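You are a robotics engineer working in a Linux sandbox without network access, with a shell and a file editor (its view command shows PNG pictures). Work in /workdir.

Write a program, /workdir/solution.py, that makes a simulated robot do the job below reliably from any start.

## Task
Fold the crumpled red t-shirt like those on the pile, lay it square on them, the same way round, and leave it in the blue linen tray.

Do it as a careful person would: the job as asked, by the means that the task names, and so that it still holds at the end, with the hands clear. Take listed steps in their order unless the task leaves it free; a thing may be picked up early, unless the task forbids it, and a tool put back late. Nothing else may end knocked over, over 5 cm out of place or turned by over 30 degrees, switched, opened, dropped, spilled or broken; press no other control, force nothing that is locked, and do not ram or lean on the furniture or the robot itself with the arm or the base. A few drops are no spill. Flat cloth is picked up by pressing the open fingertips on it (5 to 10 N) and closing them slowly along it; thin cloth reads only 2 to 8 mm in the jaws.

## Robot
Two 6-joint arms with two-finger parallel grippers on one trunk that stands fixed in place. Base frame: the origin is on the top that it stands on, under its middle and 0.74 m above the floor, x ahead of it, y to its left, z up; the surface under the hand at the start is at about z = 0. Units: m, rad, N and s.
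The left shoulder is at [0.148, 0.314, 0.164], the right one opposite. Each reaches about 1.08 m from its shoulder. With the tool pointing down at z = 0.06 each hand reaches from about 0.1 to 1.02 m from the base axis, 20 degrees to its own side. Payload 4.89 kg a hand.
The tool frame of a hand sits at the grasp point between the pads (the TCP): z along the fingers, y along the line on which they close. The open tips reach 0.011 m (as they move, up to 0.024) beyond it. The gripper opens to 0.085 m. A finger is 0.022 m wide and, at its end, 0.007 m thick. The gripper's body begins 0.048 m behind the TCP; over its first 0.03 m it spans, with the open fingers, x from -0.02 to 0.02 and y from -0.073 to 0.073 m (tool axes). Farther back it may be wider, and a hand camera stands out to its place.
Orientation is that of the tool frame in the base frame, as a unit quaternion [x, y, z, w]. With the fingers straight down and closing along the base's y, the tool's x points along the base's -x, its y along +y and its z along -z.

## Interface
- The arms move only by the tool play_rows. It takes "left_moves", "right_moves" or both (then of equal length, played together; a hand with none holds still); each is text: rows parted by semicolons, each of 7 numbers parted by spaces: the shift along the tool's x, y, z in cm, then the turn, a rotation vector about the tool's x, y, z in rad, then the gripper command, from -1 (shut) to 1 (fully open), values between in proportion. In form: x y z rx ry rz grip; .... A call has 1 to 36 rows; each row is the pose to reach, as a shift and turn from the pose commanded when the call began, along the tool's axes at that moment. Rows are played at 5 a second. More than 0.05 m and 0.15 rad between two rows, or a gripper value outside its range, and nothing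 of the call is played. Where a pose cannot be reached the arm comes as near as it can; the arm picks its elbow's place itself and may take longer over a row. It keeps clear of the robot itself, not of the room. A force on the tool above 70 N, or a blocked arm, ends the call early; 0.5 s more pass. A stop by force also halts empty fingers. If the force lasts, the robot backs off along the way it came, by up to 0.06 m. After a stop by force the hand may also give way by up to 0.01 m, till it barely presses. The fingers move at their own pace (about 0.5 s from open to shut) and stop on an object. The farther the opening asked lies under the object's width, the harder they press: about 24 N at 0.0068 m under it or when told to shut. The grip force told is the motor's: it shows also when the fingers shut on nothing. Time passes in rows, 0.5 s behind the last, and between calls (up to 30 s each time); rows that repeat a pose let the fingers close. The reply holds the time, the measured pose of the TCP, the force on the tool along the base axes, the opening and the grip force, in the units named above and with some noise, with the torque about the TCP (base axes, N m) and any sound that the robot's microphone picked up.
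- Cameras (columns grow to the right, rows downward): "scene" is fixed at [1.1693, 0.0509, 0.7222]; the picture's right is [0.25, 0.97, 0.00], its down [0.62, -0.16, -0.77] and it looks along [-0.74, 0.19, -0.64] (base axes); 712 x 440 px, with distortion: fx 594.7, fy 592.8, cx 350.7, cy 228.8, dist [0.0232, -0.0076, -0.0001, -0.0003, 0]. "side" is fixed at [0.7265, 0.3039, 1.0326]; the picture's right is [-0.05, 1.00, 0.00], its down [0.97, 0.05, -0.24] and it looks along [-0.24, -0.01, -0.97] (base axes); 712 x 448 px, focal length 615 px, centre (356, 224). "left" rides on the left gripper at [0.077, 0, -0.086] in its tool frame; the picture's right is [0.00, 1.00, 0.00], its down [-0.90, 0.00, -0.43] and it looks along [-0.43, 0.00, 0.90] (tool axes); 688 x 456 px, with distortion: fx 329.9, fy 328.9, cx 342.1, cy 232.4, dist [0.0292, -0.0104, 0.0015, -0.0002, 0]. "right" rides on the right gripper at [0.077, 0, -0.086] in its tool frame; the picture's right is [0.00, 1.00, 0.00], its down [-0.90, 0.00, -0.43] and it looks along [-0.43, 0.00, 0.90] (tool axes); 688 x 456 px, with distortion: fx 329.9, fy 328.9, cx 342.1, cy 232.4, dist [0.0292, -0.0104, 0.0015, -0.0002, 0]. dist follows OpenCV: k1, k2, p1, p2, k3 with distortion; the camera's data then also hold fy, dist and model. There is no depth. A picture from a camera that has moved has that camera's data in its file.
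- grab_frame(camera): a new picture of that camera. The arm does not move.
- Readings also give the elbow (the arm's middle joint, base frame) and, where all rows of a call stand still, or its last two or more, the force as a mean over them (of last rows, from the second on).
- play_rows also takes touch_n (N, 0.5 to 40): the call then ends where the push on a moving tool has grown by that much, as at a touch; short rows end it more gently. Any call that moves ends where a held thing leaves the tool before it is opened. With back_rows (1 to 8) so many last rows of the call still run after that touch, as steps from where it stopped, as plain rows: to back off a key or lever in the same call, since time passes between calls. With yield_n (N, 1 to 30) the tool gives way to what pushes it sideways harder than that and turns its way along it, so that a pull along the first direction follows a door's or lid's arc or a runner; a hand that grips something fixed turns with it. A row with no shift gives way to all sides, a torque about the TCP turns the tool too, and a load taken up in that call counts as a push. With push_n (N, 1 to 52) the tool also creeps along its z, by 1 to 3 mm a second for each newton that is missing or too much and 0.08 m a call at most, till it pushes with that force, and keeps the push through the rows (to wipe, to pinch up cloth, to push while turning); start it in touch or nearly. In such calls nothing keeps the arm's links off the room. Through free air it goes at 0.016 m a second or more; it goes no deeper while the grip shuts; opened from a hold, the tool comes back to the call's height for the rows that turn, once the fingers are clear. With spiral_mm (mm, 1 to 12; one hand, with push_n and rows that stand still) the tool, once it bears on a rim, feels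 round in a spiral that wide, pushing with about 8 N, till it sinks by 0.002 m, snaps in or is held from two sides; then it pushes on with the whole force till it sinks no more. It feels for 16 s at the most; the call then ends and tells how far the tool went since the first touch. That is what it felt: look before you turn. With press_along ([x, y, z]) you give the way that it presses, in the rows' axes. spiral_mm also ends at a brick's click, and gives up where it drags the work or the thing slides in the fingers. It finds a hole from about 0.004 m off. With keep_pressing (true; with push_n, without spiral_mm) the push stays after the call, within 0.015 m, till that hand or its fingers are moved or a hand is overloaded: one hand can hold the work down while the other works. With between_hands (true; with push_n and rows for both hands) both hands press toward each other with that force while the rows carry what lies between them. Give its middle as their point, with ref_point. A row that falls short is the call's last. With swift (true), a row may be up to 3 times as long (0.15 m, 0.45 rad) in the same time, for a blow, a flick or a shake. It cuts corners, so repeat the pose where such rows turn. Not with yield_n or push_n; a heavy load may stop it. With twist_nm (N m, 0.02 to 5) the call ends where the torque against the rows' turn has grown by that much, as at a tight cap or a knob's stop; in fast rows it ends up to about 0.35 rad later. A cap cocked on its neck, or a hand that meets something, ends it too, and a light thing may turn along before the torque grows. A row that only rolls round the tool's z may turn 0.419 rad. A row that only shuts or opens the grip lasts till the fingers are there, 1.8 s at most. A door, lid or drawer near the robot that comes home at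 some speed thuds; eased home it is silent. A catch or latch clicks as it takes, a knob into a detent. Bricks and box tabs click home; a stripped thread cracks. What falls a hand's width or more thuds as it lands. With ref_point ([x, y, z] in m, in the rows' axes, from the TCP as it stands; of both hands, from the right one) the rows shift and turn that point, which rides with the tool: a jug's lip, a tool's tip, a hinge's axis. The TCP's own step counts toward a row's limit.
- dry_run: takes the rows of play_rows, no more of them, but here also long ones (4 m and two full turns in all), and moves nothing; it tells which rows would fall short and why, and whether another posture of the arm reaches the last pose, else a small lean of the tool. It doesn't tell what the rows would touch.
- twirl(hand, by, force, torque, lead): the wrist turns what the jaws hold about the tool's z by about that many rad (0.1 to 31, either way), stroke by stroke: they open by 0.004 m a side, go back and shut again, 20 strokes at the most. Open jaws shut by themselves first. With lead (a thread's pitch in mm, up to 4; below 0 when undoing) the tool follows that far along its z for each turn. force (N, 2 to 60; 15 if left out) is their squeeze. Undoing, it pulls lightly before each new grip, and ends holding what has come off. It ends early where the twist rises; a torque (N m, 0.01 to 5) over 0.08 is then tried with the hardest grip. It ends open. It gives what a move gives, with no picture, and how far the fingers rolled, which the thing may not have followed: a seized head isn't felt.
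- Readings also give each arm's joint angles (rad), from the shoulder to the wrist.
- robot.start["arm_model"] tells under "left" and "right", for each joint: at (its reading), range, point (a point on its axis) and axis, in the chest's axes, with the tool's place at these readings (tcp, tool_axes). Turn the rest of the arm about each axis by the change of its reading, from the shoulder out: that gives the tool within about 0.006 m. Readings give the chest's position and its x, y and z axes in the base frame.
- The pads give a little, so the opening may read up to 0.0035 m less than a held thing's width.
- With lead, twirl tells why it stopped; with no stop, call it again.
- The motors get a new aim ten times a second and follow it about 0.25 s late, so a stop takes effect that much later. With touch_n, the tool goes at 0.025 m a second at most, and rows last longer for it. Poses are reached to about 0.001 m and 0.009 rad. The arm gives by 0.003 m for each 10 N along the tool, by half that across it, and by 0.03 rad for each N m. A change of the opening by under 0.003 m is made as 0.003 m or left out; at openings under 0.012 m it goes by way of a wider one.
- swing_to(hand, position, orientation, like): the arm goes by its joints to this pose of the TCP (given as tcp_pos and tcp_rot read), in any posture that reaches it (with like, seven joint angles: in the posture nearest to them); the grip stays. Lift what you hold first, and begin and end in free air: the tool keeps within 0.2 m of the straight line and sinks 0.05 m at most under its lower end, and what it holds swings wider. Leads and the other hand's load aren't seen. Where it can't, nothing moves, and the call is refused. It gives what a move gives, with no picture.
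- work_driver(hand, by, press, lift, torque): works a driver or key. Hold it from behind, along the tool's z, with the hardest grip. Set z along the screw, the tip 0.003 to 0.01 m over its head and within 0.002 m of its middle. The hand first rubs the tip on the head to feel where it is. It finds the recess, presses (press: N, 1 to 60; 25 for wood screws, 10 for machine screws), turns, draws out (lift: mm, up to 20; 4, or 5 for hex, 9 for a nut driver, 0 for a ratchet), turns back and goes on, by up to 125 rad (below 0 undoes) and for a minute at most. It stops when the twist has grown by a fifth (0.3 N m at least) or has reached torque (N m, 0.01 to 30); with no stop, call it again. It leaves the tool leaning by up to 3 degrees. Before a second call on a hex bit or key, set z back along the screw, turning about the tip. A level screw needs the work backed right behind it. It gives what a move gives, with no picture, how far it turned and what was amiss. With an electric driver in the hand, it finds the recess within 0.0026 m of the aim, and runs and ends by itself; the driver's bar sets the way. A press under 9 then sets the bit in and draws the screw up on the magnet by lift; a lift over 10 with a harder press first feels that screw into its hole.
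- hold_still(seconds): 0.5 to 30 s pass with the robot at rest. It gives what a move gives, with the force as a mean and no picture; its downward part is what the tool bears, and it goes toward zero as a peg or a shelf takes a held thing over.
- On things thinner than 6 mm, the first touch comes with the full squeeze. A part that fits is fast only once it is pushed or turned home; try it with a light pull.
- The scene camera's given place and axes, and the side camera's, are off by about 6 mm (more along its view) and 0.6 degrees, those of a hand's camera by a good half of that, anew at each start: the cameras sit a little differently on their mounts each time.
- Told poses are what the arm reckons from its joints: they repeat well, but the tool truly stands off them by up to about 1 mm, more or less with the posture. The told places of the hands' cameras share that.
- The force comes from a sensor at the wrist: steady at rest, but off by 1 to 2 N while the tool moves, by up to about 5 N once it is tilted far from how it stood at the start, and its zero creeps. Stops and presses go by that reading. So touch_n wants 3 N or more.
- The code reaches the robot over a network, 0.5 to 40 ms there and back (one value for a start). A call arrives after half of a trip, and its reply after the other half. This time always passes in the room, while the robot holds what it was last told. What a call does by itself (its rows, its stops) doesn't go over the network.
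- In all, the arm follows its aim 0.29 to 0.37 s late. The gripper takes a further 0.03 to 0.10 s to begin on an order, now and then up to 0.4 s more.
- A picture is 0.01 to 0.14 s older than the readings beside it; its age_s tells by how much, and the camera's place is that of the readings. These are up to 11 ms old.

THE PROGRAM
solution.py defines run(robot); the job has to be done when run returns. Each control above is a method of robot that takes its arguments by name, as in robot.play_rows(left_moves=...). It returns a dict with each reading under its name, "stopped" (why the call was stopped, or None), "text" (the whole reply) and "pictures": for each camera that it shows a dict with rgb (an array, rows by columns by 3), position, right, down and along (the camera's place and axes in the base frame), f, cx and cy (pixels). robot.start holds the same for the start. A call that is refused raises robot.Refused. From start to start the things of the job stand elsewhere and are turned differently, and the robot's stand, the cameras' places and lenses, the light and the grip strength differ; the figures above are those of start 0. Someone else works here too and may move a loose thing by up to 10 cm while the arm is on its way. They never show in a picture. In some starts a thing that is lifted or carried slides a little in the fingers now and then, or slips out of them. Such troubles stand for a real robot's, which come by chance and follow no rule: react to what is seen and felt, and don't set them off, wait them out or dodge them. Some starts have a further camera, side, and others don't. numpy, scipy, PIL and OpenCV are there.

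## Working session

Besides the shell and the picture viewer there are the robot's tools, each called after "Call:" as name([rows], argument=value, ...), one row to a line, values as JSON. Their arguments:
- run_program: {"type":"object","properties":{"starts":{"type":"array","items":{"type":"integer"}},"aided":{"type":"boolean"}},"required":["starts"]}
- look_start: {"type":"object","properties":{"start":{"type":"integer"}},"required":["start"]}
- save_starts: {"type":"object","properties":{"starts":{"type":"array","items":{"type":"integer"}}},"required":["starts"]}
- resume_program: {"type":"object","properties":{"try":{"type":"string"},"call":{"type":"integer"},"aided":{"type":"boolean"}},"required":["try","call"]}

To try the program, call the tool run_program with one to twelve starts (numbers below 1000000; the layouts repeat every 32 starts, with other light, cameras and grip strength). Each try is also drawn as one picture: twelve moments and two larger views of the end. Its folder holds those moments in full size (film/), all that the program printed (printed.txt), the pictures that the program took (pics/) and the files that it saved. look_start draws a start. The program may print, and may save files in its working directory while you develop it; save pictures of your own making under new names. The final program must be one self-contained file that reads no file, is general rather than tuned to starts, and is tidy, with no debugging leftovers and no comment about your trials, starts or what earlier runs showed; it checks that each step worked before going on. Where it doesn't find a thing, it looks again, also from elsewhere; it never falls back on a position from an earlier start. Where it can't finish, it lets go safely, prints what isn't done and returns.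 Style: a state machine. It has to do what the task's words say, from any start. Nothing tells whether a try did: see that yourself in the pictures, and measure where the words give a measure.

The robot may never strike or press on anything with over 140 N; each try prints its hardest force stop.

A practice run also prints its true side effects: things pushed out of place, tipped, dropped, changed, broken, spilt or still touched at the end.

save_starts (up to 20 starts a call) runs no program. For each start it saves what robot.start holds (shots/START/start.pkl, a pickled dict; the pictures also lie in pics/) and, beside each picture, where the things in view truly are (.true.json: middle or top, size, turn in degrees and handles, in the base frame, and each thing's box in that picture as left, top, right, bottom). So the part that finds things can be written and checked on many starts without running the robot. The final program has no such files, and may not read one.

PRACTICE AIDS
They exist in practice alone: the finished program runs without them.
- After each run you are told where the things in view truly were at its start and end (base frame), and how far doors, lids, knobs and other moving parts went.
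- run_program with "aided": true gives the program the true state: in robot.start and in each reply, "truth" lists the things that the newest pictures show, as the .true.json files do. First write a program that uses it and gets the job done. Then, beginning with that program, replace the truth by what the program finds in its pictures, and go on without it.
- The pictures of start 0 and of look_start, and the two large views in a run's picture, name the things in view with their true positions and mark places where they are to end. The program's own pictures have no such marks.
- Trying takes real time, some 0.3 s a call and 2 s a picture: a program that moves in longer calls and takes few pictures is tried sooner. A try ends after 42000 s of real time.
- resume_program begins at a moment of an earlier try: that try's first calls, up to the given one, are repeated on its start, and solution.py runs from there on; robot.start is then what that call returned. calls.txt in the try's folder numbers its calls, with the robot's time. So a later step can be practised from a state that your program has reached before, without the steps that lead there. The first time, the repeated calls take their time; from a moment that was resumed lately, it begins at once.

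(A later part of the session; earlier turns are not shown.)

```bash
cd /workdir; ls; wc -l src/*.py; cat build.sh real.sh; cat src/a_arms.py
```

```text
build.sh
devsol.py
exp
final.py
pics
real.sh
runs
shots
sim
solution.py
src
src_F
src_v1
start0
tools
view
  416 src/a_arms.py
  367 src/b_eyes.py
  648 src/c_job.py
  110 src/dev.py
 1541 total
#!/bin/sh
cd /workdir/src; cat a_arms.py b_eyes.py c_job.py > /workdir/final.py; cat /workdir/final.py dev.py "$@" > /workdir/devsol.py
#!/bin/sh
# real.sh "DEV options" [extra src]
cd /workdir; o=$1; shift; ./build.sh "$@"; cp devsol.py solution.py; echo "DEV.update($o)" >> solution.py
"""Fold the crumpled red t-shirt and lay it square on the pile in the linen tray.

The shirt is spread by holding it at two corners and drawing it over the table until it lies flat
on its face. One side is folded in and the hem is brought up to the shoulders. Lifted by the folded
side, it is then let down on the pile in a zigzag that tucks the other side under. Every state
begins with a look, and whatever goes wrong leads back to spreading.
"""
import copy
import itertools
import math
from collections import namedtuple
from functools import partial

import cv2
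import numpy as np
from scipy.optimize import minimize
from scipy.spatial.transform import Rotation

PI = math.pi


class Trouble(Exception):
    """A step did not do what it should."""


class NoWay(Trouble):
    """The arms cannot make a move."""


# ---------------------------------------------------------------- plane geometry

def unit(angle):
    return np.stack([np.cos(angle), np.sin(angle)], -1)


def bearing(vector):
    return np.arctan2(vector[..., 1], vector[..., 0])


def length(vector):
    return np.linalg.norm(vector, axis=-1)


def wrap(angle, middle=0.0):
    return (angle - middle + PI) % (2 * PI) - PI + middle


class Frame:
    """A place and heading on the table, or an array of them."""

    def __init__(self, origin, angle):
        self.origin, self.angle = np.asarray(origin, float), angle
        self.x, self.y = unit(angle), unit(angle + PI / 2)

    def world(self, points):
        points = np.asarray(points, float)
        return self.origin + points[..., :1] * self.x + points[..., 1:2] * self.y

    def local(self, points):
        offset = np.asarray(points, float)[..., :2] - self.origin
        return np.stack([(offset * self.x).sum(-1), (offset * self.y).sum(-1)], -1)

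    def moved(self, shift):
        return Frame(self.world(shift), self.angle)


def outside_box(points, half):
    """Signed distance from a box that is centred on the origin."""
    excess = np.abs(points) - half
    return length(np.maximum(excess, 0)) + np.minimum(excess.max(-1), 0)


# ---------------------------------------------------------------- the things of the job

TRAY_HALF = np.array([0.195, 0.16])
TRAY_RIM = 0.009
PILE_HALF = np.array([0.186, 0.143])
PILE_TOP = 0.043
COUNTER_TOP, CLUTTER_TOP = 0.125, 0.4


def off_robot(points):
    """How far points on the table are from the feet of the robot's mast and arms."""
    return np.min([length(points) - 0.05] + [length(points - base[:2]) - 0.08 for base in BASES.values()], 0)


class Room:
    """What the arms have to keep clear of. The tray's x points away from the collars."""

    def __init__(self, cameras):
        self.cameras = np.array(cameras).reshape(-1, 3)
        self.table = self.table_half = self.tray = None
        self.slack = 0.0

    def for_pushing(self):
        """The same room for a hand that has to touch the tray and come close to the counter."""
        room = copy.copy(self)
        room.tray, room.slack = None, 0.035
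        return room

    def on_table(self, points):
        return -outside_box(self.table.local(points), self.table_half)

    def off_tray(self, points):
        return outside_box(self.tray.local(points), TRAY_HALF)

    def off_counter(self, points):
        """How far points are from the table's left edge, where a counter adjoins."""
        return self.table_half[1] - self.table.local(points)[..., 1]

    def free(self, points):
        """How far points lie inside the bare part of the table."""
        return np.min([self.on_table(points), self.off_tray(points), off_robot(points)], 0)

    def clearance(self, centres, radii):
        x, y, z = np.moveaxis(centres, -1, 0)
        gaps = [z, np.hypot(x + 0.1 * z, y) - 0.045]
        gaps += [length(centres - camera) - 0.07 for camera in self.cameras]
        if self.tray is not None:
            gaps.append(np.hypot(np.maximum(self.off_tray(centres) + 0.012, 0), np.maximum(z - PILE_TOP, 0)))
        if self.table is not None:
            beside = self.off_counter(centres)
            gaps += [np.maximum(beside + self.slack, z - COUNTER_TOP), np.maximum(beside + 0.08, z - CLUTTER_TOP)]
        return np.min(gaps, 0) - radii


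# ---------------------------------------------------------------- the arms

HANDS = ("left", "right")
OTHER = {"left": "right", "right": "left"}
BASES = {"left": np.array([0.06, 0.42, 0.164]), "right": np.array([0.06, -0.42, 0.164])}
UP = np.array([0.0, 0.0, 1.0])
DOWN = Rotation.from_quat([0, 1, 0, 0])
FINGERTIP = 0.022
OPEN, AJAR, SHUT = 1.0, 0.0, -1.0

# A pose is the fingertips' place, the hand's heading, its lean along and across that, and the grip.
YAW, PITCH, ROLL, GRIP = 3, 4, 5, 6
ANY_LEAN = np.array([lean for lean in itertools.product(np.arange(-4, 5) * 0.3, repeat=2)
                     if math.hypot(*lean) < 1.3])
BOTH_TIPS_DOWN = np.array([(pitch, 0.0) for pitch in np.arange(-5, 6) * 0.2])

Aim = namedtuple("Aim", "point yaw grip leans", defaults=[ANY_LEAN])
Step = namedtuple("Step", "speed aims pause", defaults=[0.0])
Leg = namedtuple("Leg", "poses seconds")

GRIPPER = np.array([[0, 0, -0.07], [0, 0.045, -0.05], [0, -0.045, -0.05], [0.077, 0, -0.09],
                    [0, 0.02, -0.005], [0, -0.02, -0.005]])
RADII = np.repeat([0.075, 0.06, 0.065, 0.048, 0.046, 0.035, 0.028, 0.016], [2, 6, 2, 10, 6, 1, 3, 2])
MOVING = slice(5, -2)


def attitude(poses):
    zero = np.zeros(len(poses))
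    turn = Rotation.from_rotvec(np.c_[zero, zero, poses[:, YAW]])
    return turn * Rotation.from_rotvec(np.c_[poses[:, ROLL], -poses[:, PITCH], zero]) * DOWN


def arm_shape(hand, poses):
    """Centres of the spheres that cover the arm, and its leeway at each of its limits (1 is ample)."""
    axes = attitude(poses).as_matrix()
    along, base, inward = axes[:, :, 2], BASES[hand], 1 if hand == "right" else -1
    tcp = poses[:, :3] - FINGERTIP * along - base
    wrist = tcp - 0.242 * along
    radius = np.maximum(length(wrist[:, :2]), 0.134)
    azimuth = bearing(wrist) - inward * np.arcsin(0.1333 / radius)
    ahead = np.c_[unit(azimuth), 0 * azimuth]
    normal = np.cross(UP, ahead)
    link = np.cross(along, normal)
    spread = length(link)
    link /= spread[:, None] + 1e-9
    offset = inward * normal
    forearm = wrist - 0.0997 * link - 0.1333 * offset
    span = length(forearm)
    bend = np.arccos(np.clip((span ** 2 - 0.425 ** 2 - 0.3922 ** 2) / (2 * 0.425 * 0.3922), -1, 1))
    lift = (np.arctan2((forearm * ahead).sum(1), forearm[:, 2])
            - np.arctan2(0.3922 * np.sin(bend), 0.425 + 0.3922 * np.cos(bend)))
    elbow = 0.425 * (np.sin(lift)[:, None] * ahead + np.cos(lift)[:, None] * UP)
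    roll = wrap(np.arctan2((axes[:, :, 1] * link).sum(1), -(axes[:, :, 0] * link).sum(1)), azimuth - poses[:, YAW])
    links = [(0 * offset - 0.1 * UP, 0 * offset, 2), (0.138 * offset, elbow + 0.138 * offset, 6),
             (elbow + 0.07 * offset, elbow, 2), (0.85 * elbow + 0.15 * forearm, forearm, 7),
             (forearm + 0.045 * offset, forearm + 0.133 * offset, 3), (wrist - 0.05 * link, wrist, 2),
             (wrist + 0.04 * along, wrist + 0.15 * along, 4)]
    centres = [np.linspace(start, end, count, axis=1) for start, end, count in links]
    centres.append(tcp[:, None] + GRIPPER @ axes.transpose(0, 2, 1))
    centres = np.concatenate(centres, 1)
    itself = length(centres[:, -10:, None] - centres[:, None, :6]) - RADII[-10:, None] - RADII[:6]
    leeway = [(0.808 - span) / 0.04, (span - 0.2) / 0.06, (radius - 0.235) / 0.04, (spread - 0.3) / 0.2,
              (2.9 - np.abs(roll)) / 0.4, (itself.min((1, 2)) - 0.03) / 0.04]
    return centres + base, np.stack(leeway, 1)


def arm_gaps(left, right):
    """The least gap between every one of some shapes of the left arm and of the right one."""
    a, b = (shapes.reshape(-1, 3).astype(np.float32) for shapes in (left, right))
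    distance = np.sqrt(np.maximum((a * a).sum(1)[:, None] + (b * b).sum(1) - 2 * a @ b.T, 0))
    distance = distance.reshape(len(left), len(RADII), len(right), len(RADII))
    return ((distance - RADII.astype(np.float32)).min(3) - RADII[:, None]).min(1)


def strain(leeway):
    return np.where(leeway < 0, np.inf, 2 * np.clip(1 - leeway, 0, 1) ** 2)


def cheapest(costs, changes):
    """Dynamic programming over a chain of choices; changes holds one matrix for each axis of a cost."""
    totals = [costs[0]]
    for cost, change in zip(costs[1:], changes):
        total = totals[-1]
        for matrix in change:
            total = (total[..., None] + matrix.reshape(len(matrix), *[1] * (total.ndim - 1), -1)).min(0)
        totals.append(total + cost)
    picks = [np.unravel_index(totals[-1].argmin(), totals[-1].shape)]
    for total, change in zip(totals[-2::-1], changes[::-1]):
        total = total + sum(np.ix_(*[matrix[:, k] for matrix, k in zip(change, picks[-1])]))
        picks.append(np.unravel_index(total.argmin(), total.shape))
    return totals[-1].min(), picks[::-1]


class Course:
    """The leans open to one hand along a chain of aims."""

    def __init__(self, hand, aims, room, extra):
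        poses = [np.c_[np.tile([*aim.point, aim.yaw], (len(aim.leans), 1)), aim.leans,
                       np.full(len(aim.leans), aim.grip)] for aim in aims]
        stacked = np.vstack(poses)
        shapes, leeway = arm_shape(hand, stacked)
        gap = room.clearance(shapes[:, MOVING], RADII[MOVING]).min(1)
        cost = strain(leeway).sum(1) + 0.3 * strain(gap / 0.015) + 0.5 * length(stacked[:, PITCH:GRIP]) ** 2
        cost[0] = extra
        cuts = np.cumsum([len(p) for p in poses])[:-1]
        keep = [np.isfinite(c) for c in np.split(cost, cuts)]
        self.cost = np.inf
        if all(k.any() for k in keep):
            self.poses, self.shapes, self.costs = ([part[k] for part, k in zip(np.split(whole, cuts), keep)]
                                                   for whole in (stacked, shapes, cost))
            self.changes = [0.25 * length(a[:, None, PITCH:GRIP] - b[:, PITCH:GRIP]) ** 2
                            / (length(a[0, :3] - b[0, :3]) + 0.003) for a, b in zip(self.poses, self.poses[1:])]
            self.cost = cheapest(self.costs, [[c] for c in self.changes])[0]


class Arms:
    """Plans and plays moves of both hands."""

    def __init__(self, robot, room):
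        self.robot, self.room = robot, room
        self.pose, self.holding = {}, set()
        self.read(robot.start)

    def read(self, reply):
        self.reply = reply
        for hand in HANDS:
            turn = Rotation.from_quat(reply[hand + "_tcp_rot"])
            point = np.array(reply[hand + "_tcp_pos"]) + turn.apply(FINGERTIP * UP)
            _, _, z, w = (turn * DOWN.inv()).as_quat()
            last = self.pose.get(hand, [0, 0, 0, bearing(point - BASES[hand]), 0, 0, OPEN])
            yaw = wrap(2 * math.atan2(z, w), last[YAW])
            roll, pitch, _ = (Rotation.from_rotvec(-yaw * UP) * turn * DOWN.inv()).as_rotvec()
            self.pose[hand] = np.array([*point, yaw, -pitch, roll, last[GRIP]])

    def point(self, hand):
        return self.pose[hand][:3].copy()

    def gap(self, hand):
        return self.reply[hand + "_finger_gap"]

    def backward(self, hand, distance):
        return attitude(self.pose[hand][None]).apply(-distance * UP)[0]

    def here(self, hand, shift=(0, 0, 0), grip=None):
        pose = self.pose[hand]
        return Aim(pose[:3] + shift, pose[YAW], pose[GRIP] if grip is None else grip, pose[None, PITCH:GRIP])

    def plan(self, *legs, twists=(0.0,), period=PI, loose=(), room=None):
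        """Chooses the leans for legs of steps and returns the cost and the legs to follow.

        A hand that holds nothing, or is named as loose, may have one of the twists and any number of
        periods added to its yaws. The others keep the twist that they have toward their first aim.
        """
        steps = [step for leg in legs for step in leg]
        ends = {}
        for hand in HANDS:
            pose = self.pose[hand]
            ends[hand] = [Aim(pose[:3], pose[YAW], pose[GRIP], pose[None, PITCH:GRIP])]
            for step in steps:
                ends[hand].append(step.aims.get(hand, ends[hand][-1]))
        counts = [max(math.ceil(max(length(np.subtract(aims[k + 1].point, aims[k].point)) / 0.14,
                                    3 if k == 0 else abs(aims[k + 1].yaw - aims[k].yaw) / 0.6, 1))
                      for aims in ends.values()) for k in range(len(steps))]
        bound = self.holding - set(loose)
        options = [self.courses(hand, ends[hand], counts, twists, period, hand in bound, room or self.room)
                   for hand in HANDS]
        best = (np.inf,)
        for left, right in sorted(itertools.product(*options), key=lambda pair: pair[0].cost + pair[1].cost)[:12]:
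            if left.cost + right.cost > best[0] - 1:
                break
            costs = [a[:, None] + b + 2 * strain((arm_gaps(p, q) - 0.01) / 0.05) if k else a[:, None] + b
                     for k, (a, b, p, q) in enumerate(zip(left.costs, right.costs, left.shapes, right.shapes))]
            cost, picks = cheapest(costs, list(zip(left.changes, right.changes)))
            if cost < best[0]:
                best = cost, np.array([[p[i], q[j]] for p, q, (i, j) in zip(left.poses, right.poses, picks)])
        if len(best) == 1:
            raise NoWay("the arms cannot make the move")
        return best[0], self.timed(best[1], legs, counts)

    @staticmethod
    def courses(hand, ends, counts, twists, period, bound, room):
        moved = [aim is not ends[0] for aim in ends]
        if not any(moved):
            turns = [(0.0, 0.0)]
        else:
            first = ends[moved.index(True)]
            if bound:
                turns = [(ends[0].yaw - first.yaw, 0.0)]
            else:
                middle = bearing(np.asarray(first.point) - BASES[hand])
                turns = [(twist + k * period, 2 * abs(twist) + 0.3 * abs(first.yaw + twist + k * period - ends[0].yaw))
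                         for twist in twists for k in range(-4, 5)
                         if abs(first.yaw + twist + k * period - middle) < 3.2]
        found = []
        for turn, extra in turns:
            turned = [aim._replace(yaw=aim.yaw + turn * flag) for aim, flag in zip(ends, moved)]
            chain = turned[:1]
            for a, b, count in zip(turned, turned[1:], counts):
                far = length(np.subtract(a.point, b.point)) > 0.06 or abs(a.yaw - b.yaw) > 0.3
                for share in np.arange(1, count) / count:
                    point, yaw = (np.multiply(p, 1 - share) + np.multiply(q, share) for p, q in zip(a[:2], b[:2]))
                    chain.append(Aim(point, yaw, b.grip, np.vstack([ANY_LEAN] * int(far) + [a.leans[:1], b.leans])))
                chain.append(b)
            found.append(Course(hand, chain, room, extra))
        return [course for course in found if course.cost < np.inf]

    @staticmethod
    def timed(nodes, legs, counts):
        done, counts, result = 0, iter(counts), []
        for leg in legs:
            poses, seconds = [nodes[done]], [0.0]
            for step in leg:
                for _ in range(next(counts)):
                    done += 1
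                    change = nodes[done] - poses[-1]
                    turn = length(change[:, YAW:GRIP]).max()
                    seconds.append(max(length(change[:, :3]).max() / step.speed, turn / 1.4, 0.01))
                    poses.append(nodes[done])
                if step.pause:
                    poses.append(poses[-1])
                    seconds.append(step.pause)
            result.append(Leg(np.array(poses), np.cumsum(seconds)))
        return result

    def follow(self, leg, **options):
        count = math.ceil(leg.seconds[-1] / 0.2)
        times = np.arange(1, count + 1) / count * leg.seconds[-1]
        nodes = np.array([[self.pose[hand] for hand in HANDS], *leg.poses[1:]]).reshape(len(leg.poses), -1)
        rows = np.array([np.interp(times, leg.seconds, column) for column in nodes.T]).T.reshape(count, 2, -1)
        shapes = [arm_shape(hand, rows[:, k])[0] for k, hand in enumerate(HANDS)]
        if np.diag(arm_gaps(*shapes)).min() < -0.005:
            raise NoWay("the arms would meet")
        for first in range(0, count, 36):
            stopped = self.play({hand: rows[first:first + 36, k] for k, hand in enumerate(HANDS)}, **options)
            if stopped:
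                return stopped
        if max(length(self.point(hand) - rows[-1, k, :3]) for k, hand in enumerate(HANDS)) > 0.02:
            raise Trouble("an arm fell short")
        return None

    def go(self, *steps, **options):
        self.follow(self.plan(steps, **options)[1][0])

    def play(self, rows, **options):
        """Plays rows of poses for some hands; returns why a touch ended them, if one did."""
        for hand, poses in rows.items():
            poses = np.vstack([self.pose[hand], poses])
            turns = attitude(poses)
            tcp = poses[:, :3] - turns.apply(FINGERTIP * UP)
            back = turns[0].inv()
            table = np.c_[100 * back.apply(tcp - tcp[0]), (back * turns).as_rotvec(), poses[:, GRIP].clip(-1, 1)]
            options[hand + "_moves"] = "; ".join(" ".join(f"{v:.4f}" for v in row) for row in table[1:])
            if length(np.diff(tcp, axis=0)).max() > 0.049 or (turns[:-1].inv() * turns[1:]).magnitude().max() > 0.145:
                options["swift"] = True
        try:
            reply = self.robot.play_rows(**options)
        except self.robot.Refused as refusal:
            raise NoWay(f"a move was refused: {refusal}") from refusal
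        for hand, poses in rows.items():
            self.pose[hand] = poses[-1]
        self.read(reply)
        lost = {hand for hand in self.holding if self.gap(hand) < 0.0012}
        self.holding -= lost
        if lost:
            raise Trouble("the cloth slipped out of the " + " and the ".join(sorted(lost)) + " hand")
        if reply["stopped"] and ("touch_n" not in options or "limit" in reply["stopped"]):
            raise Trouble(reply["stopped"])
        return reply["stopped"]

    def still(self, hands, grips, rises=0.0):
        """Rows that work the fingers and at most raise the hands a little."""
        rows = {hand: np.tile(self.pose[hand], (len(grips), 1)) for hand in hands}
        for poses in rows.values():
            poses[:, GRIP] = grips
            poses[:, 2] += rises
        return rows

    def pinch(self, hands):
        """Presses the open fingertips on the cloth and closes them."""
        grip = self.pose[hands[0]][GRIP]
        self.play(self.still(hands, [grip] * 3 + [SHUT]), push_n=7)
        caught = {hand for hand in hands if self.gap(hand) > 0.0014}
        self.holding |= caught
        if len(caught) < len(hands):
            raise Trouble("a pinch caught no cloth")

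    def release(self, hands=HANDS, rise=0.11):
        """Opens the fingers and raises them clear."""
        self.holding -= set(hands)
        self.play(self.still(hands, [AJAR] * 5, rise * np.array([0, 0.04, 0.27, 0.64, 1])))
```

```bash
cd /workdir; cat src/b_eyes.py
```

```text
# ---------------------------------------------------------------- seeing

CELL = 0.0025
CORNER = np.array([-0.4, -0.85])
GRID = CORNER + CELL * np.stack(np.meshgrid(np.arange(620), np.arange(760), indexing="ij"), -1).astype(np.float32)
FINGER = np.array([[x, y, z] for x in (-0.017, 0.017)
                   for y, z in [(0.038, 0.016), (0.06, 0.016), (0.03, -0.05), (0.09, -0.025), (0.09, -0.05)]])


def project(picture, points):
    offset = points - np.float32(picture["position"])
    x, y, depth = (offset @ np.float32(picture[axis]) for axis in ("right", "down", "along"))
    x, y = x / np.maximum(depth, 1e-3), y / np.maximum(depth, 1e-3)
    k1, k2, p1, p2, k3 = np.float32(picture.get("dist", [0] * 5))
    r2 = np.minimum(x * x + y * y, 3)
    gain = 1 + r2 * (k1 + r2 * (k2 + r2 * k3))
    x, y = (x * gain + np.clip(2 * p1 * x * y + p2 * (r2 + 2 * x * x), -0.1, 0.1),
            y * gain + np.clip(2 * p2 * x * y + p1 * (r2 + 2 * y * y), -0.1, 0.1))
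    return np.stack([picture["f"] * x + picture["cx"], picture.get("fy", picture["f"]) * y + picture["cy"]], -1), depth


def sample(image, points, blank=0):
    """Values of a map of the table at points."""
    cells = ((np.asarray(points) - CORNER) / CELL).astype(np.float32)
    rows = cells.reshape(-1, cells.shape[-2] if cells.ndim > 1 else 1, 2)
    values = cv2.remap(image.astype(np.float32, copy=False), rows[..., 1], rows[..., 0], cv2.INTER_LINEAR,
                       borderValue=blank)
    return values.reshape(cells.shape[:-1])


def disc(radius):
    size = 2 * round(radius / CELL) + 1
    return cv2.getStructuringElement(cv2.MORPH_ELLIPSE, (size, size))


def morph(mask, operation, radius):
    return cv2.morphologyEx(mask.astype(np.uint8), operation, disc(radius)) > 0


def distance_to(mask):
    return cv2.distanceTransform((~mask).astype(np.uint8), cv2.DIST_L2, 5) * CELL


def signed_distance(outline):
    """A map of how far inside an outline each place is."""
    mask = np.zeros(GRID.shape[:2], np.uint8)
    cv2.fillPoly(mask, [((outline - CORNER) / CELL)[:, ::-1].round().astype(np.int32)], 1)
    return distance_to(mask == 0) - distance_to(mask > 0)


def largest(mask):
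    """The largest patch of a mask, with its holes filled."""
    patch = np.zeros(mask.shape, np.uint8)
    rings, _ = cv2.findContours(mask.astype(np.uint8), cv2.RETR_EXTERNAL, cv2.CHAIN_APPROX_NONE)
    if rings:
        cv2.drawContours(patch, [max(rings, key=cv2.contourArea)], 0, 1, -1)
    return patch > 0


def area(mask):
    return mask.sum() * CELL ** 2


def box(half):
    return np.array([[1, 1], [-1, 1], [-1, -1], [1, -1]]) * half


def inner_points(outline, step):
    """A lattice of points that fills an outline."""
    low, high = outline.min(0), outline.max(0)
    counts = np.ceil((high - low) / step)
    axes = [a + (np.arange(n) + 0.5) / n * (b - a) for a, b, n in zip(low, high, counts)]
    ring = outline.astype(np.float32)
    return np.array([p for p in itertools.product(*axes) if cv2.pointPolygonTest(ring, p, False) > 0])


def rim_points(outline, step):
    """Points all along an outline."""
    return np.vstack([np.linspace(a, b, math.ceil(length(b - a) / step), endpoint=False)
                      for a, b in zip(outline, np.roll(outline, -1, 0))])


def cover_points(outline):
    return np.vstack([inner_points(outline, 0.07), rim_points(outline, 0.05)])


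def fit(points, evidence, guesses, blur=0.006):
    """The frame, at or near one of the guesses, in which the points gather the most evidence."""
    coarse, fine = (cv2.GaussianBlur(evidence.astype(np.float32), (0, 0), width / CELL) for width in (0.02, blur))

    def descend(image, start, reach):
        return minimize(lambda p: -sample(image, Frame(p[:2], p[2]).world(points)).mean(), start, method="Nelder-Mead",
                        options=dict(initial_simplex=start + reach * np.diag([1, 1, 3, 0])[:, :3],
                                     xatol=reach / 30, fatol=1, maxfev=150))

    rough = sorted((descend(coarse, np.r_[g.origin, g.angle], 0.04) for g in guesses), key=lambda r: r.fun)
    best = min((descend(fine, r.x, 0.012) for r in rough[:3]), key=lambda r: r.fun)
    return Frame(best.x[:2], best.x[2])


class View:
    """A hand camera's picture in colours relative to the table's, and the part that the robot leaves clear."""

    def __init__(self, picture, hand, arms):
        self.picture = picture
        rgb = cv2.GaussianBlur(picture["rgb"].astype(np.float32), (0, 0), 0.7)
        clear = np.ones(rgb.shape[:2], np.uint8)
        for arm in HANDS:
            spheres = arm_shape(arm, arms.pose[arm][None])[0][0][:-10 if arm == hand else None]
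            pixels, depth = project(picture, spheres)
            for (u, v), z, radius in zip(pixels, depth, RADII):
                if z > 0.07:
                    stretch = math.hypot(picture["f"], u - picture["cx"], v - picture["cy"])
                    if stretch < 2.2 * picture["f"]:
                        cv2.circle(clear, (int(u), int(v)), int(stretch * (radius + 0.012) / z), 0, -1)
        turn = attitude(arms.pose[hand][None])[0]
        for side in (1, -1):
            corners = arms.point(hand) + turn.apply(FINGER * [1, side, 1] - FINGERTIP * UP)
            cv2.fillConvexPoly(clear, cv2.convexHull(project(picture, corners)[0].astype(np.int32)), 0)
        pixels = rgb[clear > 0][::7]
        low, high = np.percentile(pixels.min(1), [80, 95])
        white = pixels[(pixels.min(1) >= low) & (pixels.min(1) <= high)].mean(0)
        self.layers = np.dstack([rgb / white, clear]).astype(np.float32)

    def from_above(self, height):
        pixels, depth = project(self.picture, np.dstack([GRID, np.full(GRID.shape[:2], height, np.float32)]))
        layers = cv2.remap(self.layers, pixels.astype(np.float32), None, cv2.INTER_LINEAR)
        return layers[..., :3], (layers[..., 3] > 0.99) & (depth > 0.05)


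class Plan:
    """What some views show of a level plane, as maps."""

    def __init__(self, views, height):
        shape = GRID.shape[:2]
        self.seen, self.blue, self.yellow, unlike = (np.zeros(shape, bool) for _ in range(4))
        self.light = np.zeros(shape, np.float32)
        for view in views:
            colour, clear = view.from_above(height)
            r, g, b = np.moveaxis(colour, -1, 0)
            self.seen |= clear
            self.blue |= clear & (b - r > 0.35 * b + 0.03) & (b > 1.2 * g)
            yellow = clear & (r - b > 0.4 * r + 0.1) & (g > 0.68 * r)
            self.yellow |= yellow
            unlike |= clear & ~yellow & (r - (g + b) / 2 < 0.22 * r + 0.015)
            self.light = np.maximum(self.light, colour.min(-1) * clear)
        self.red = morph(self.seen & ~unlike, cv2.MORPH_OPEN, 0.003)
        self.yellow = morph(self.yellow, cv2.MORPH_OPEN, 0.005)


def find_tray(views, last=None):
    """The tray's frame: blue along its rim, red inside and nothing of either around it."""
    plan = Plan(views, TRAY_RIM)
    rim = plan.blue & (distance_to(plan.red) < 0.04) & (distance_to(plan.light > 0.6) < 0.04)
    patch = largest(morph(rim, cv2.MORPH_DILATE, 0.04)) & rim
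    if area(patch) < (0.003 if last is None else 0.0002):
        raise Trouble("the tray is not in sight")
    near = np.minimum(distance_to(patch), distance_to(plan.yellow & (distance_to(patch) < 0.25))) < 0.2
    if last is not None:
        near |= outside_box(last.local(GRID), TRAY_HALF) < 0.02
    pile = plan.red & near
    evidence = 2.0 * (plan.blue | plan.yellow) + 0.3 * pile - (plan.seen & ~plan.blue & ~pile)
    guesses = [Frame(GRID[mask].mean(0), angle) for mask in (patch, pile, plan.yellow & near) if mask.any()
               for angle in np.arange(4) * PI / 4]
    if last is not None:
        guesses = [last] + [guess for guess in guesses if length(guess.origin - last.origin) < 0.13]
    tray = fit(inner_points(box(TRAY_HALF), 0.008), evidence, guesses, 0.004)
    return tray, sample(plan.seen, tray.world(inner_points(box(TRAY_HALF + 0.02), 0.02))).mean()


def find_pile(views, tray):
    """The frame of the pile's top shirt, whose x points away from the collar."""
    plan = Plan(views, PILE_TOP)
    top = largest(plan.red & (outside_box(tray.local(GRID), TRAY_HALF) < 0.02))
    points = inner_points(PILE_OUTLINE, 0.006)
    return fit(points, 2.0 * top - plan.seen, [tray, Frame(tray.origin, tray.angle + PI)], 0.004)


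def find_table(views, tray):
    """The table's frame and half size, from the straight lines where its pale top ends."""
    plan = Plan(views, 0.0)
    light = cv2.GaussianBlur(plan.light, (0, 0), 1.5)
    slope = np.dstack(np.gradient(light))
    plain = morph(plan.seen & ~plan.red & ~plan.blue, cv2.MORPH_ERODE, 0.012)
    edge = plain & (length(slope) > 0.022) & (light > 0.5) & (outside_box(tray.local(GRID), TRAY_HALF) > 0.005)
    points, outward, weight = GRID[edge], bearing(-slope[edge]), length(slope[edge])
    pale = GRID[largest(morph(light > 0.65, cv2.MORPH_OPEN, 0.02))]
    best = (-1,)
    for angle in tray.angle + np.arange(-0.3, 0.3, 0.01):
        score, limits = 0, []
        for normal in angle + np.arange(4) * PI / 2:
            facing = np.abs(wrap(outward - normal)) < 0.35
            least = max(tray.origin @ unit(normal) + 0.14, *(base[:2] @ unit(normal) + 0.04 for base in BASES.values()))
            votes, bins = np.histogram(points[facing] @ unit(normal), np.arange(least, 1.2, 0.004),
                                       weights=weight[facing])
            votes = np.convolve(votes, [1, 2, 1], "same")
            score += votes.max()
            limits.append(bins[votes.argmax()] + 0.002 if votes.max() > 15 else None)
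        best = max(best, (score, angle, limits))
    _, angle, limits = best
    far, left, near, right = (limit or np.percentile(pale @ unit(angle + k * PI / 2), 99.5)
                              for k, limit in enumerate(limits))
    return Frame([0, 0], angle).moved([(far - near) / 2, (left - right) / 2]), np.array([far + near, left + right]) / 2


def symmetric(half):
    return np.vstack([half, np.flip(half, 0) * [1, -1]])


# The flat shirt: x from the hem toward the collar, y to the left of that.
HALF_OUTLINE = np.array([(0, 0.233), (0.406, 0.24), (0.387, 0.292), (0.503, 0.375), (0.603, 0.208), (0.65, 0.075),
                         (0.632, 0.03)])
OUTLINE = symmetric(HALF_OUTLINE)
COVER = cover_points(OUTLINE)
INSIDE = signed_distance(OUTLINE)
SHIRT_LENGTH, SHOULDER = OUTLINE[:, 0].max(), 0.625
SIDE_FOLD = PILE_HALF[1]
PILE_OUTLINE = symmetric(np.array([PILE_HALF, (-0.15, 0.143), (-0.186, 0.073), (-0.172, 0.03)]))
# The hem's corners and the sleeves' tips, by kind and side: the place and the way that it points.
CORNERS = {(kind, side): (HALF_OUTLINE[k] * [1, side], side * way) for side in (1, -1)
           for kind, k, way in [("hem", 0, 0.75 * PI), ("sleeve", 3, 0.435 * PI)]}
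PRINT = np.array([0.465, 0.0])
INSET = 0.02
HOLDS = [place - INSET * unit(bearing(place - COVER.mean(0))) for place in rim_points(OUTLINE, 0.035)]


def folded_outline(side, hem):
    """The outline with one side folded in, from the collar to a line across the body."""
    rest = OUTLINE[5:] * [1, side]
    rest[-1, 0] = hem
    return np.vstack([[(hem, side * SIDE_FOLD), (SHOULDER, side * SIDE_FOLD)], rest])


def grasp_place(corner):
    place, way = CORNERS[corner]
    return place - INSET * unit(way)


class Cloth:
    """The loose shirt as it lies on the table."""

    def __init__(self, views, room):
        plan = Plan(views, 0.006)
        self.bare = (room.on_table(GRID) > 0.005) & (room.off_tray(GRID) > 0.01)
        self.known = plan.seen & self.bare
        red = morph(plan.red & (room.on_table(GRID) > -0.02) & (room.off_tray(GRID) > 0.01), cv2.MORPH_CLOSE, 0.003)
        self.mask = largest(red)
        self.area = area(self.mask)
        if self.area < 0.004:
            raise Trouble("the shirt is not in sight")
        self.print = plan.yellow & self.mask
        self.face_up = area(self.print) > 0.001
        self.lettered = area(morph(self.mask, cv2.MORPH_ERODE, 0.04) & ~plan.red & (plan.light > 0.45)) > 0.00015
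        self.centre = GRID[self.mask].mean(0)
        self.clear = self.known & ~self.mask
        self.hidden = area(morph(self.mask, cv2.MORPH_DILATE, 0.01) & self.bare & ~plan.seen)
        rim = self.mask & ~morph(self.mask, cv2.MORPH_ERODE, CELL) & (distance_to(self.clear) < 0.006)
        self.rim = GRID[rim].astype(float)
        self.evidence = 1.0 * self.mask - self.clear

    def match(self, outline, angles):
        """The frame in which an outline covers the cloth best, and their intersection over union."""
        points = inner_points(outline, 0.01)
        middle = points.mean(0)
        frame = fit(points - middle, self.evidence, [Frame(self.centre, angle) for angle in angles]).moved(-middle)
        size = cv2.contourArea(outline.astype(np.float32))
        both, bare = (sample(mask, frame.world(points)).mean() * size for mask in (self.mask, self.clear))
        return frame, both / (area(self.mask & self.known) + bare)

    def align(self, frame, points):
        """The frame near a given one that puts points on the cloth's rim, and how far they then are from it."""
        distance = np.abs(distance_to(self.mask) - distance_to(~self.mask))
        middle = points.mean(0)
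        frame = fit(points - middle, np.exp(-distance / 0.012) * self.known, [frame.moved(middle)], CELL).moved(-middle)
        places = frame.world(points)
        return frame, np.where(sample(self.known, places) > 0.5, sample(distance, places), np.nan)

    def doubled(self, ends):
        """Fits a shirt that is doubled along a line near the ends that it was held by.

        Returns the intersection over union, that line's frame on the flat shirt and on the table, and
        how much of each layer is gathered in pleats along it.
        """
        line = Frame(ends.mean(0), bearing(ends[1] - ends[0]))
        line = Frame(line.origin, line.angle + PI * (line.local(self.centre)[1] < 0))
        points = GRID[::5, ::5][(self.mask | self.clear & (distance_to(self.mask) < 0.2))[::5, ::5]]
        mask = sample(self.mask, points) > 0.5

        def frames(held, change):
            return (Frame(held.world([0, change[0]]), held.angle + change[1]),
                    Frame(line.world(change[2:4]), line.angle + change[4]), abs(change[5]))

        def misfit(change, held):
            held, fold, pleats = frames(held, change)
            local = fold.local(points)
            depth = np.maximum(*(sample(INSIDE, held.world((local + [0, pleats]) * [1, flip]), -1) for flip in (1, -1)))
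            cover = np.clip(0.5 + np.minimum(depth, local[:, 1]) / 0.03, 0, 1)
            return (3 * np.sum((change * [1, 0.3, 1, 0.5, 0.3, 0.7]) ** 2)
                    - cover[mask].sum() / (mask.sum() + cover[~mask].sum()))

        start, span = np.array([0, 0, 0, -0.02, 0, 0.05]), min(length(ends[1] - ends[0]), 0.75)
        holds = [Frame((p + q) / 2, bearing(q - p)) for p, q in itertools.permutations(HOLDS, 2)
                 if p[1] > 0 and abs(length(q - p) - span) < 0.035]
        simplex = start + np.diag([0.03, 0.08, 0.03, 0.03, 0.08, 0.04, 0])[:, :6]
        fits = [(minimize(misfit, start, (held,), "Nelder-Mead", options=dict(initial_simplex=simplex, maxfev=170)), held)
                for held in sorted(holds, key=lambda held: misfit(start, held))[:8]]
        if not fits:
            return 0, None, None, 0
        best, held = min(fits, key=lambda pair: pair[0].fun)
        return (-best.fun, *frames(held, best.x))

    def as_laid(self, ends):
        """Places for the fingers on the corners that lie open after the shirt was laid down doubled."""
        likeness, held, fold, pleats = self.doubled(ends)
        if likeness < 0.72:
            return {}
        mirror = int(np.sign(held.local(PRINT)[1]))
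        apex = max(CORNERS, key=lambda corner: abs(held.local(CORNERS[corner][0])[1]))
        grasps = {}
        for (kind, side), (place, way) in CORNERS.items():
            x, y = held.local(place)
            point = fold.world([x, max(abs(y) - pleats, 0)])
            if (kind, side) == apex:
                grasps[kind, side * mirror] = self.grasp_near(point, fold.angle + np.sign(y) * (way - held.angle), 0.09)
            elif length(ends - point).min() < 0.1:
                end = ends[length(ends - point).argmin()]
                grasps[kind, side * mirror] = self.grasp_near(end, bearing(end - ends.mean(0)), 0.09)
        return grasps

    def grasp_near(self, place, way, radius=0.06):
        """A place for the fingers just inside the cloth's point that sticks out that way near a place."""
        near = self.rim[length(self.rim - place) < radius]
        if not len(near):
            return None
        tip = near[((near - place) @ unit(way) - 0.25 * length(near - place)).argmax()]
        inward = GRID[self.mask & (length(GRID - tip) < 0.04)].mean(0) - tip
        return tip + INSET * inward / length(inward)

    def tips(self):
        """Points of the outline with the way that they point, those that stick out the most first."""
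        core = morph(self.mask, cv2.MORPH_OPEN, 0.0225)
        height = sample(distance_to(core if core.any() else self.mask) * (distance_to(self.print) > 0.06), self.rim)
        found = []
        for k in np.argsort(-height):
            if all(length(self.rim[k] - place) > 0.06 for place, _ in found):
                inward = GRID[self.mask & (length(GRID - self.rim[k]) < 0.04)].mean(0) - self.rim[k]
                found.append((self.rim[k], bearing(-inward)))
            if len(found) == 6:
                break
        return found

    def edge(self, frame, start, way):
        """How far the cloth goes from a point of a frame along a direction of it, over a strip some centimetres wide."""
        along = np.arange(0, 0.5, CELL / 2)
        across = np.array([-way[1], way[0]]) * np.linspace(-0.015, 0.015, 5)[:, None, None]
        inside = sample(self.mask, frame.world(np.add(start, along[:, None] * way + across))) > 0.5
        return np.median(along[inside.argmin(1)])

    def squared(self, frame, side, stations):
        """The frame, near a given one, that fits the crease of a folded side and the collar's top; the crease's bulge."""
        widths = np.array([self.edge(frame, (x, 0), (0, side)) for x in stations])
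        slope, width = np.polyfit(stations, widths, 1)
        frame = Frame(frame.world([0, side * (width - SIDE_FOLD)]), frame.angle + side * math.atan(slope))
        top = 0.55 + max(self.edge(frame, (0.55, y), (1, 0)) for y in np.array([0.08, 0.06, -0.06, -0.08]))
        return frame.moved([top - SHIRT_LENGTH, 0]), np.abs(widths - np.polyval([slope, width], stations)).max()
```

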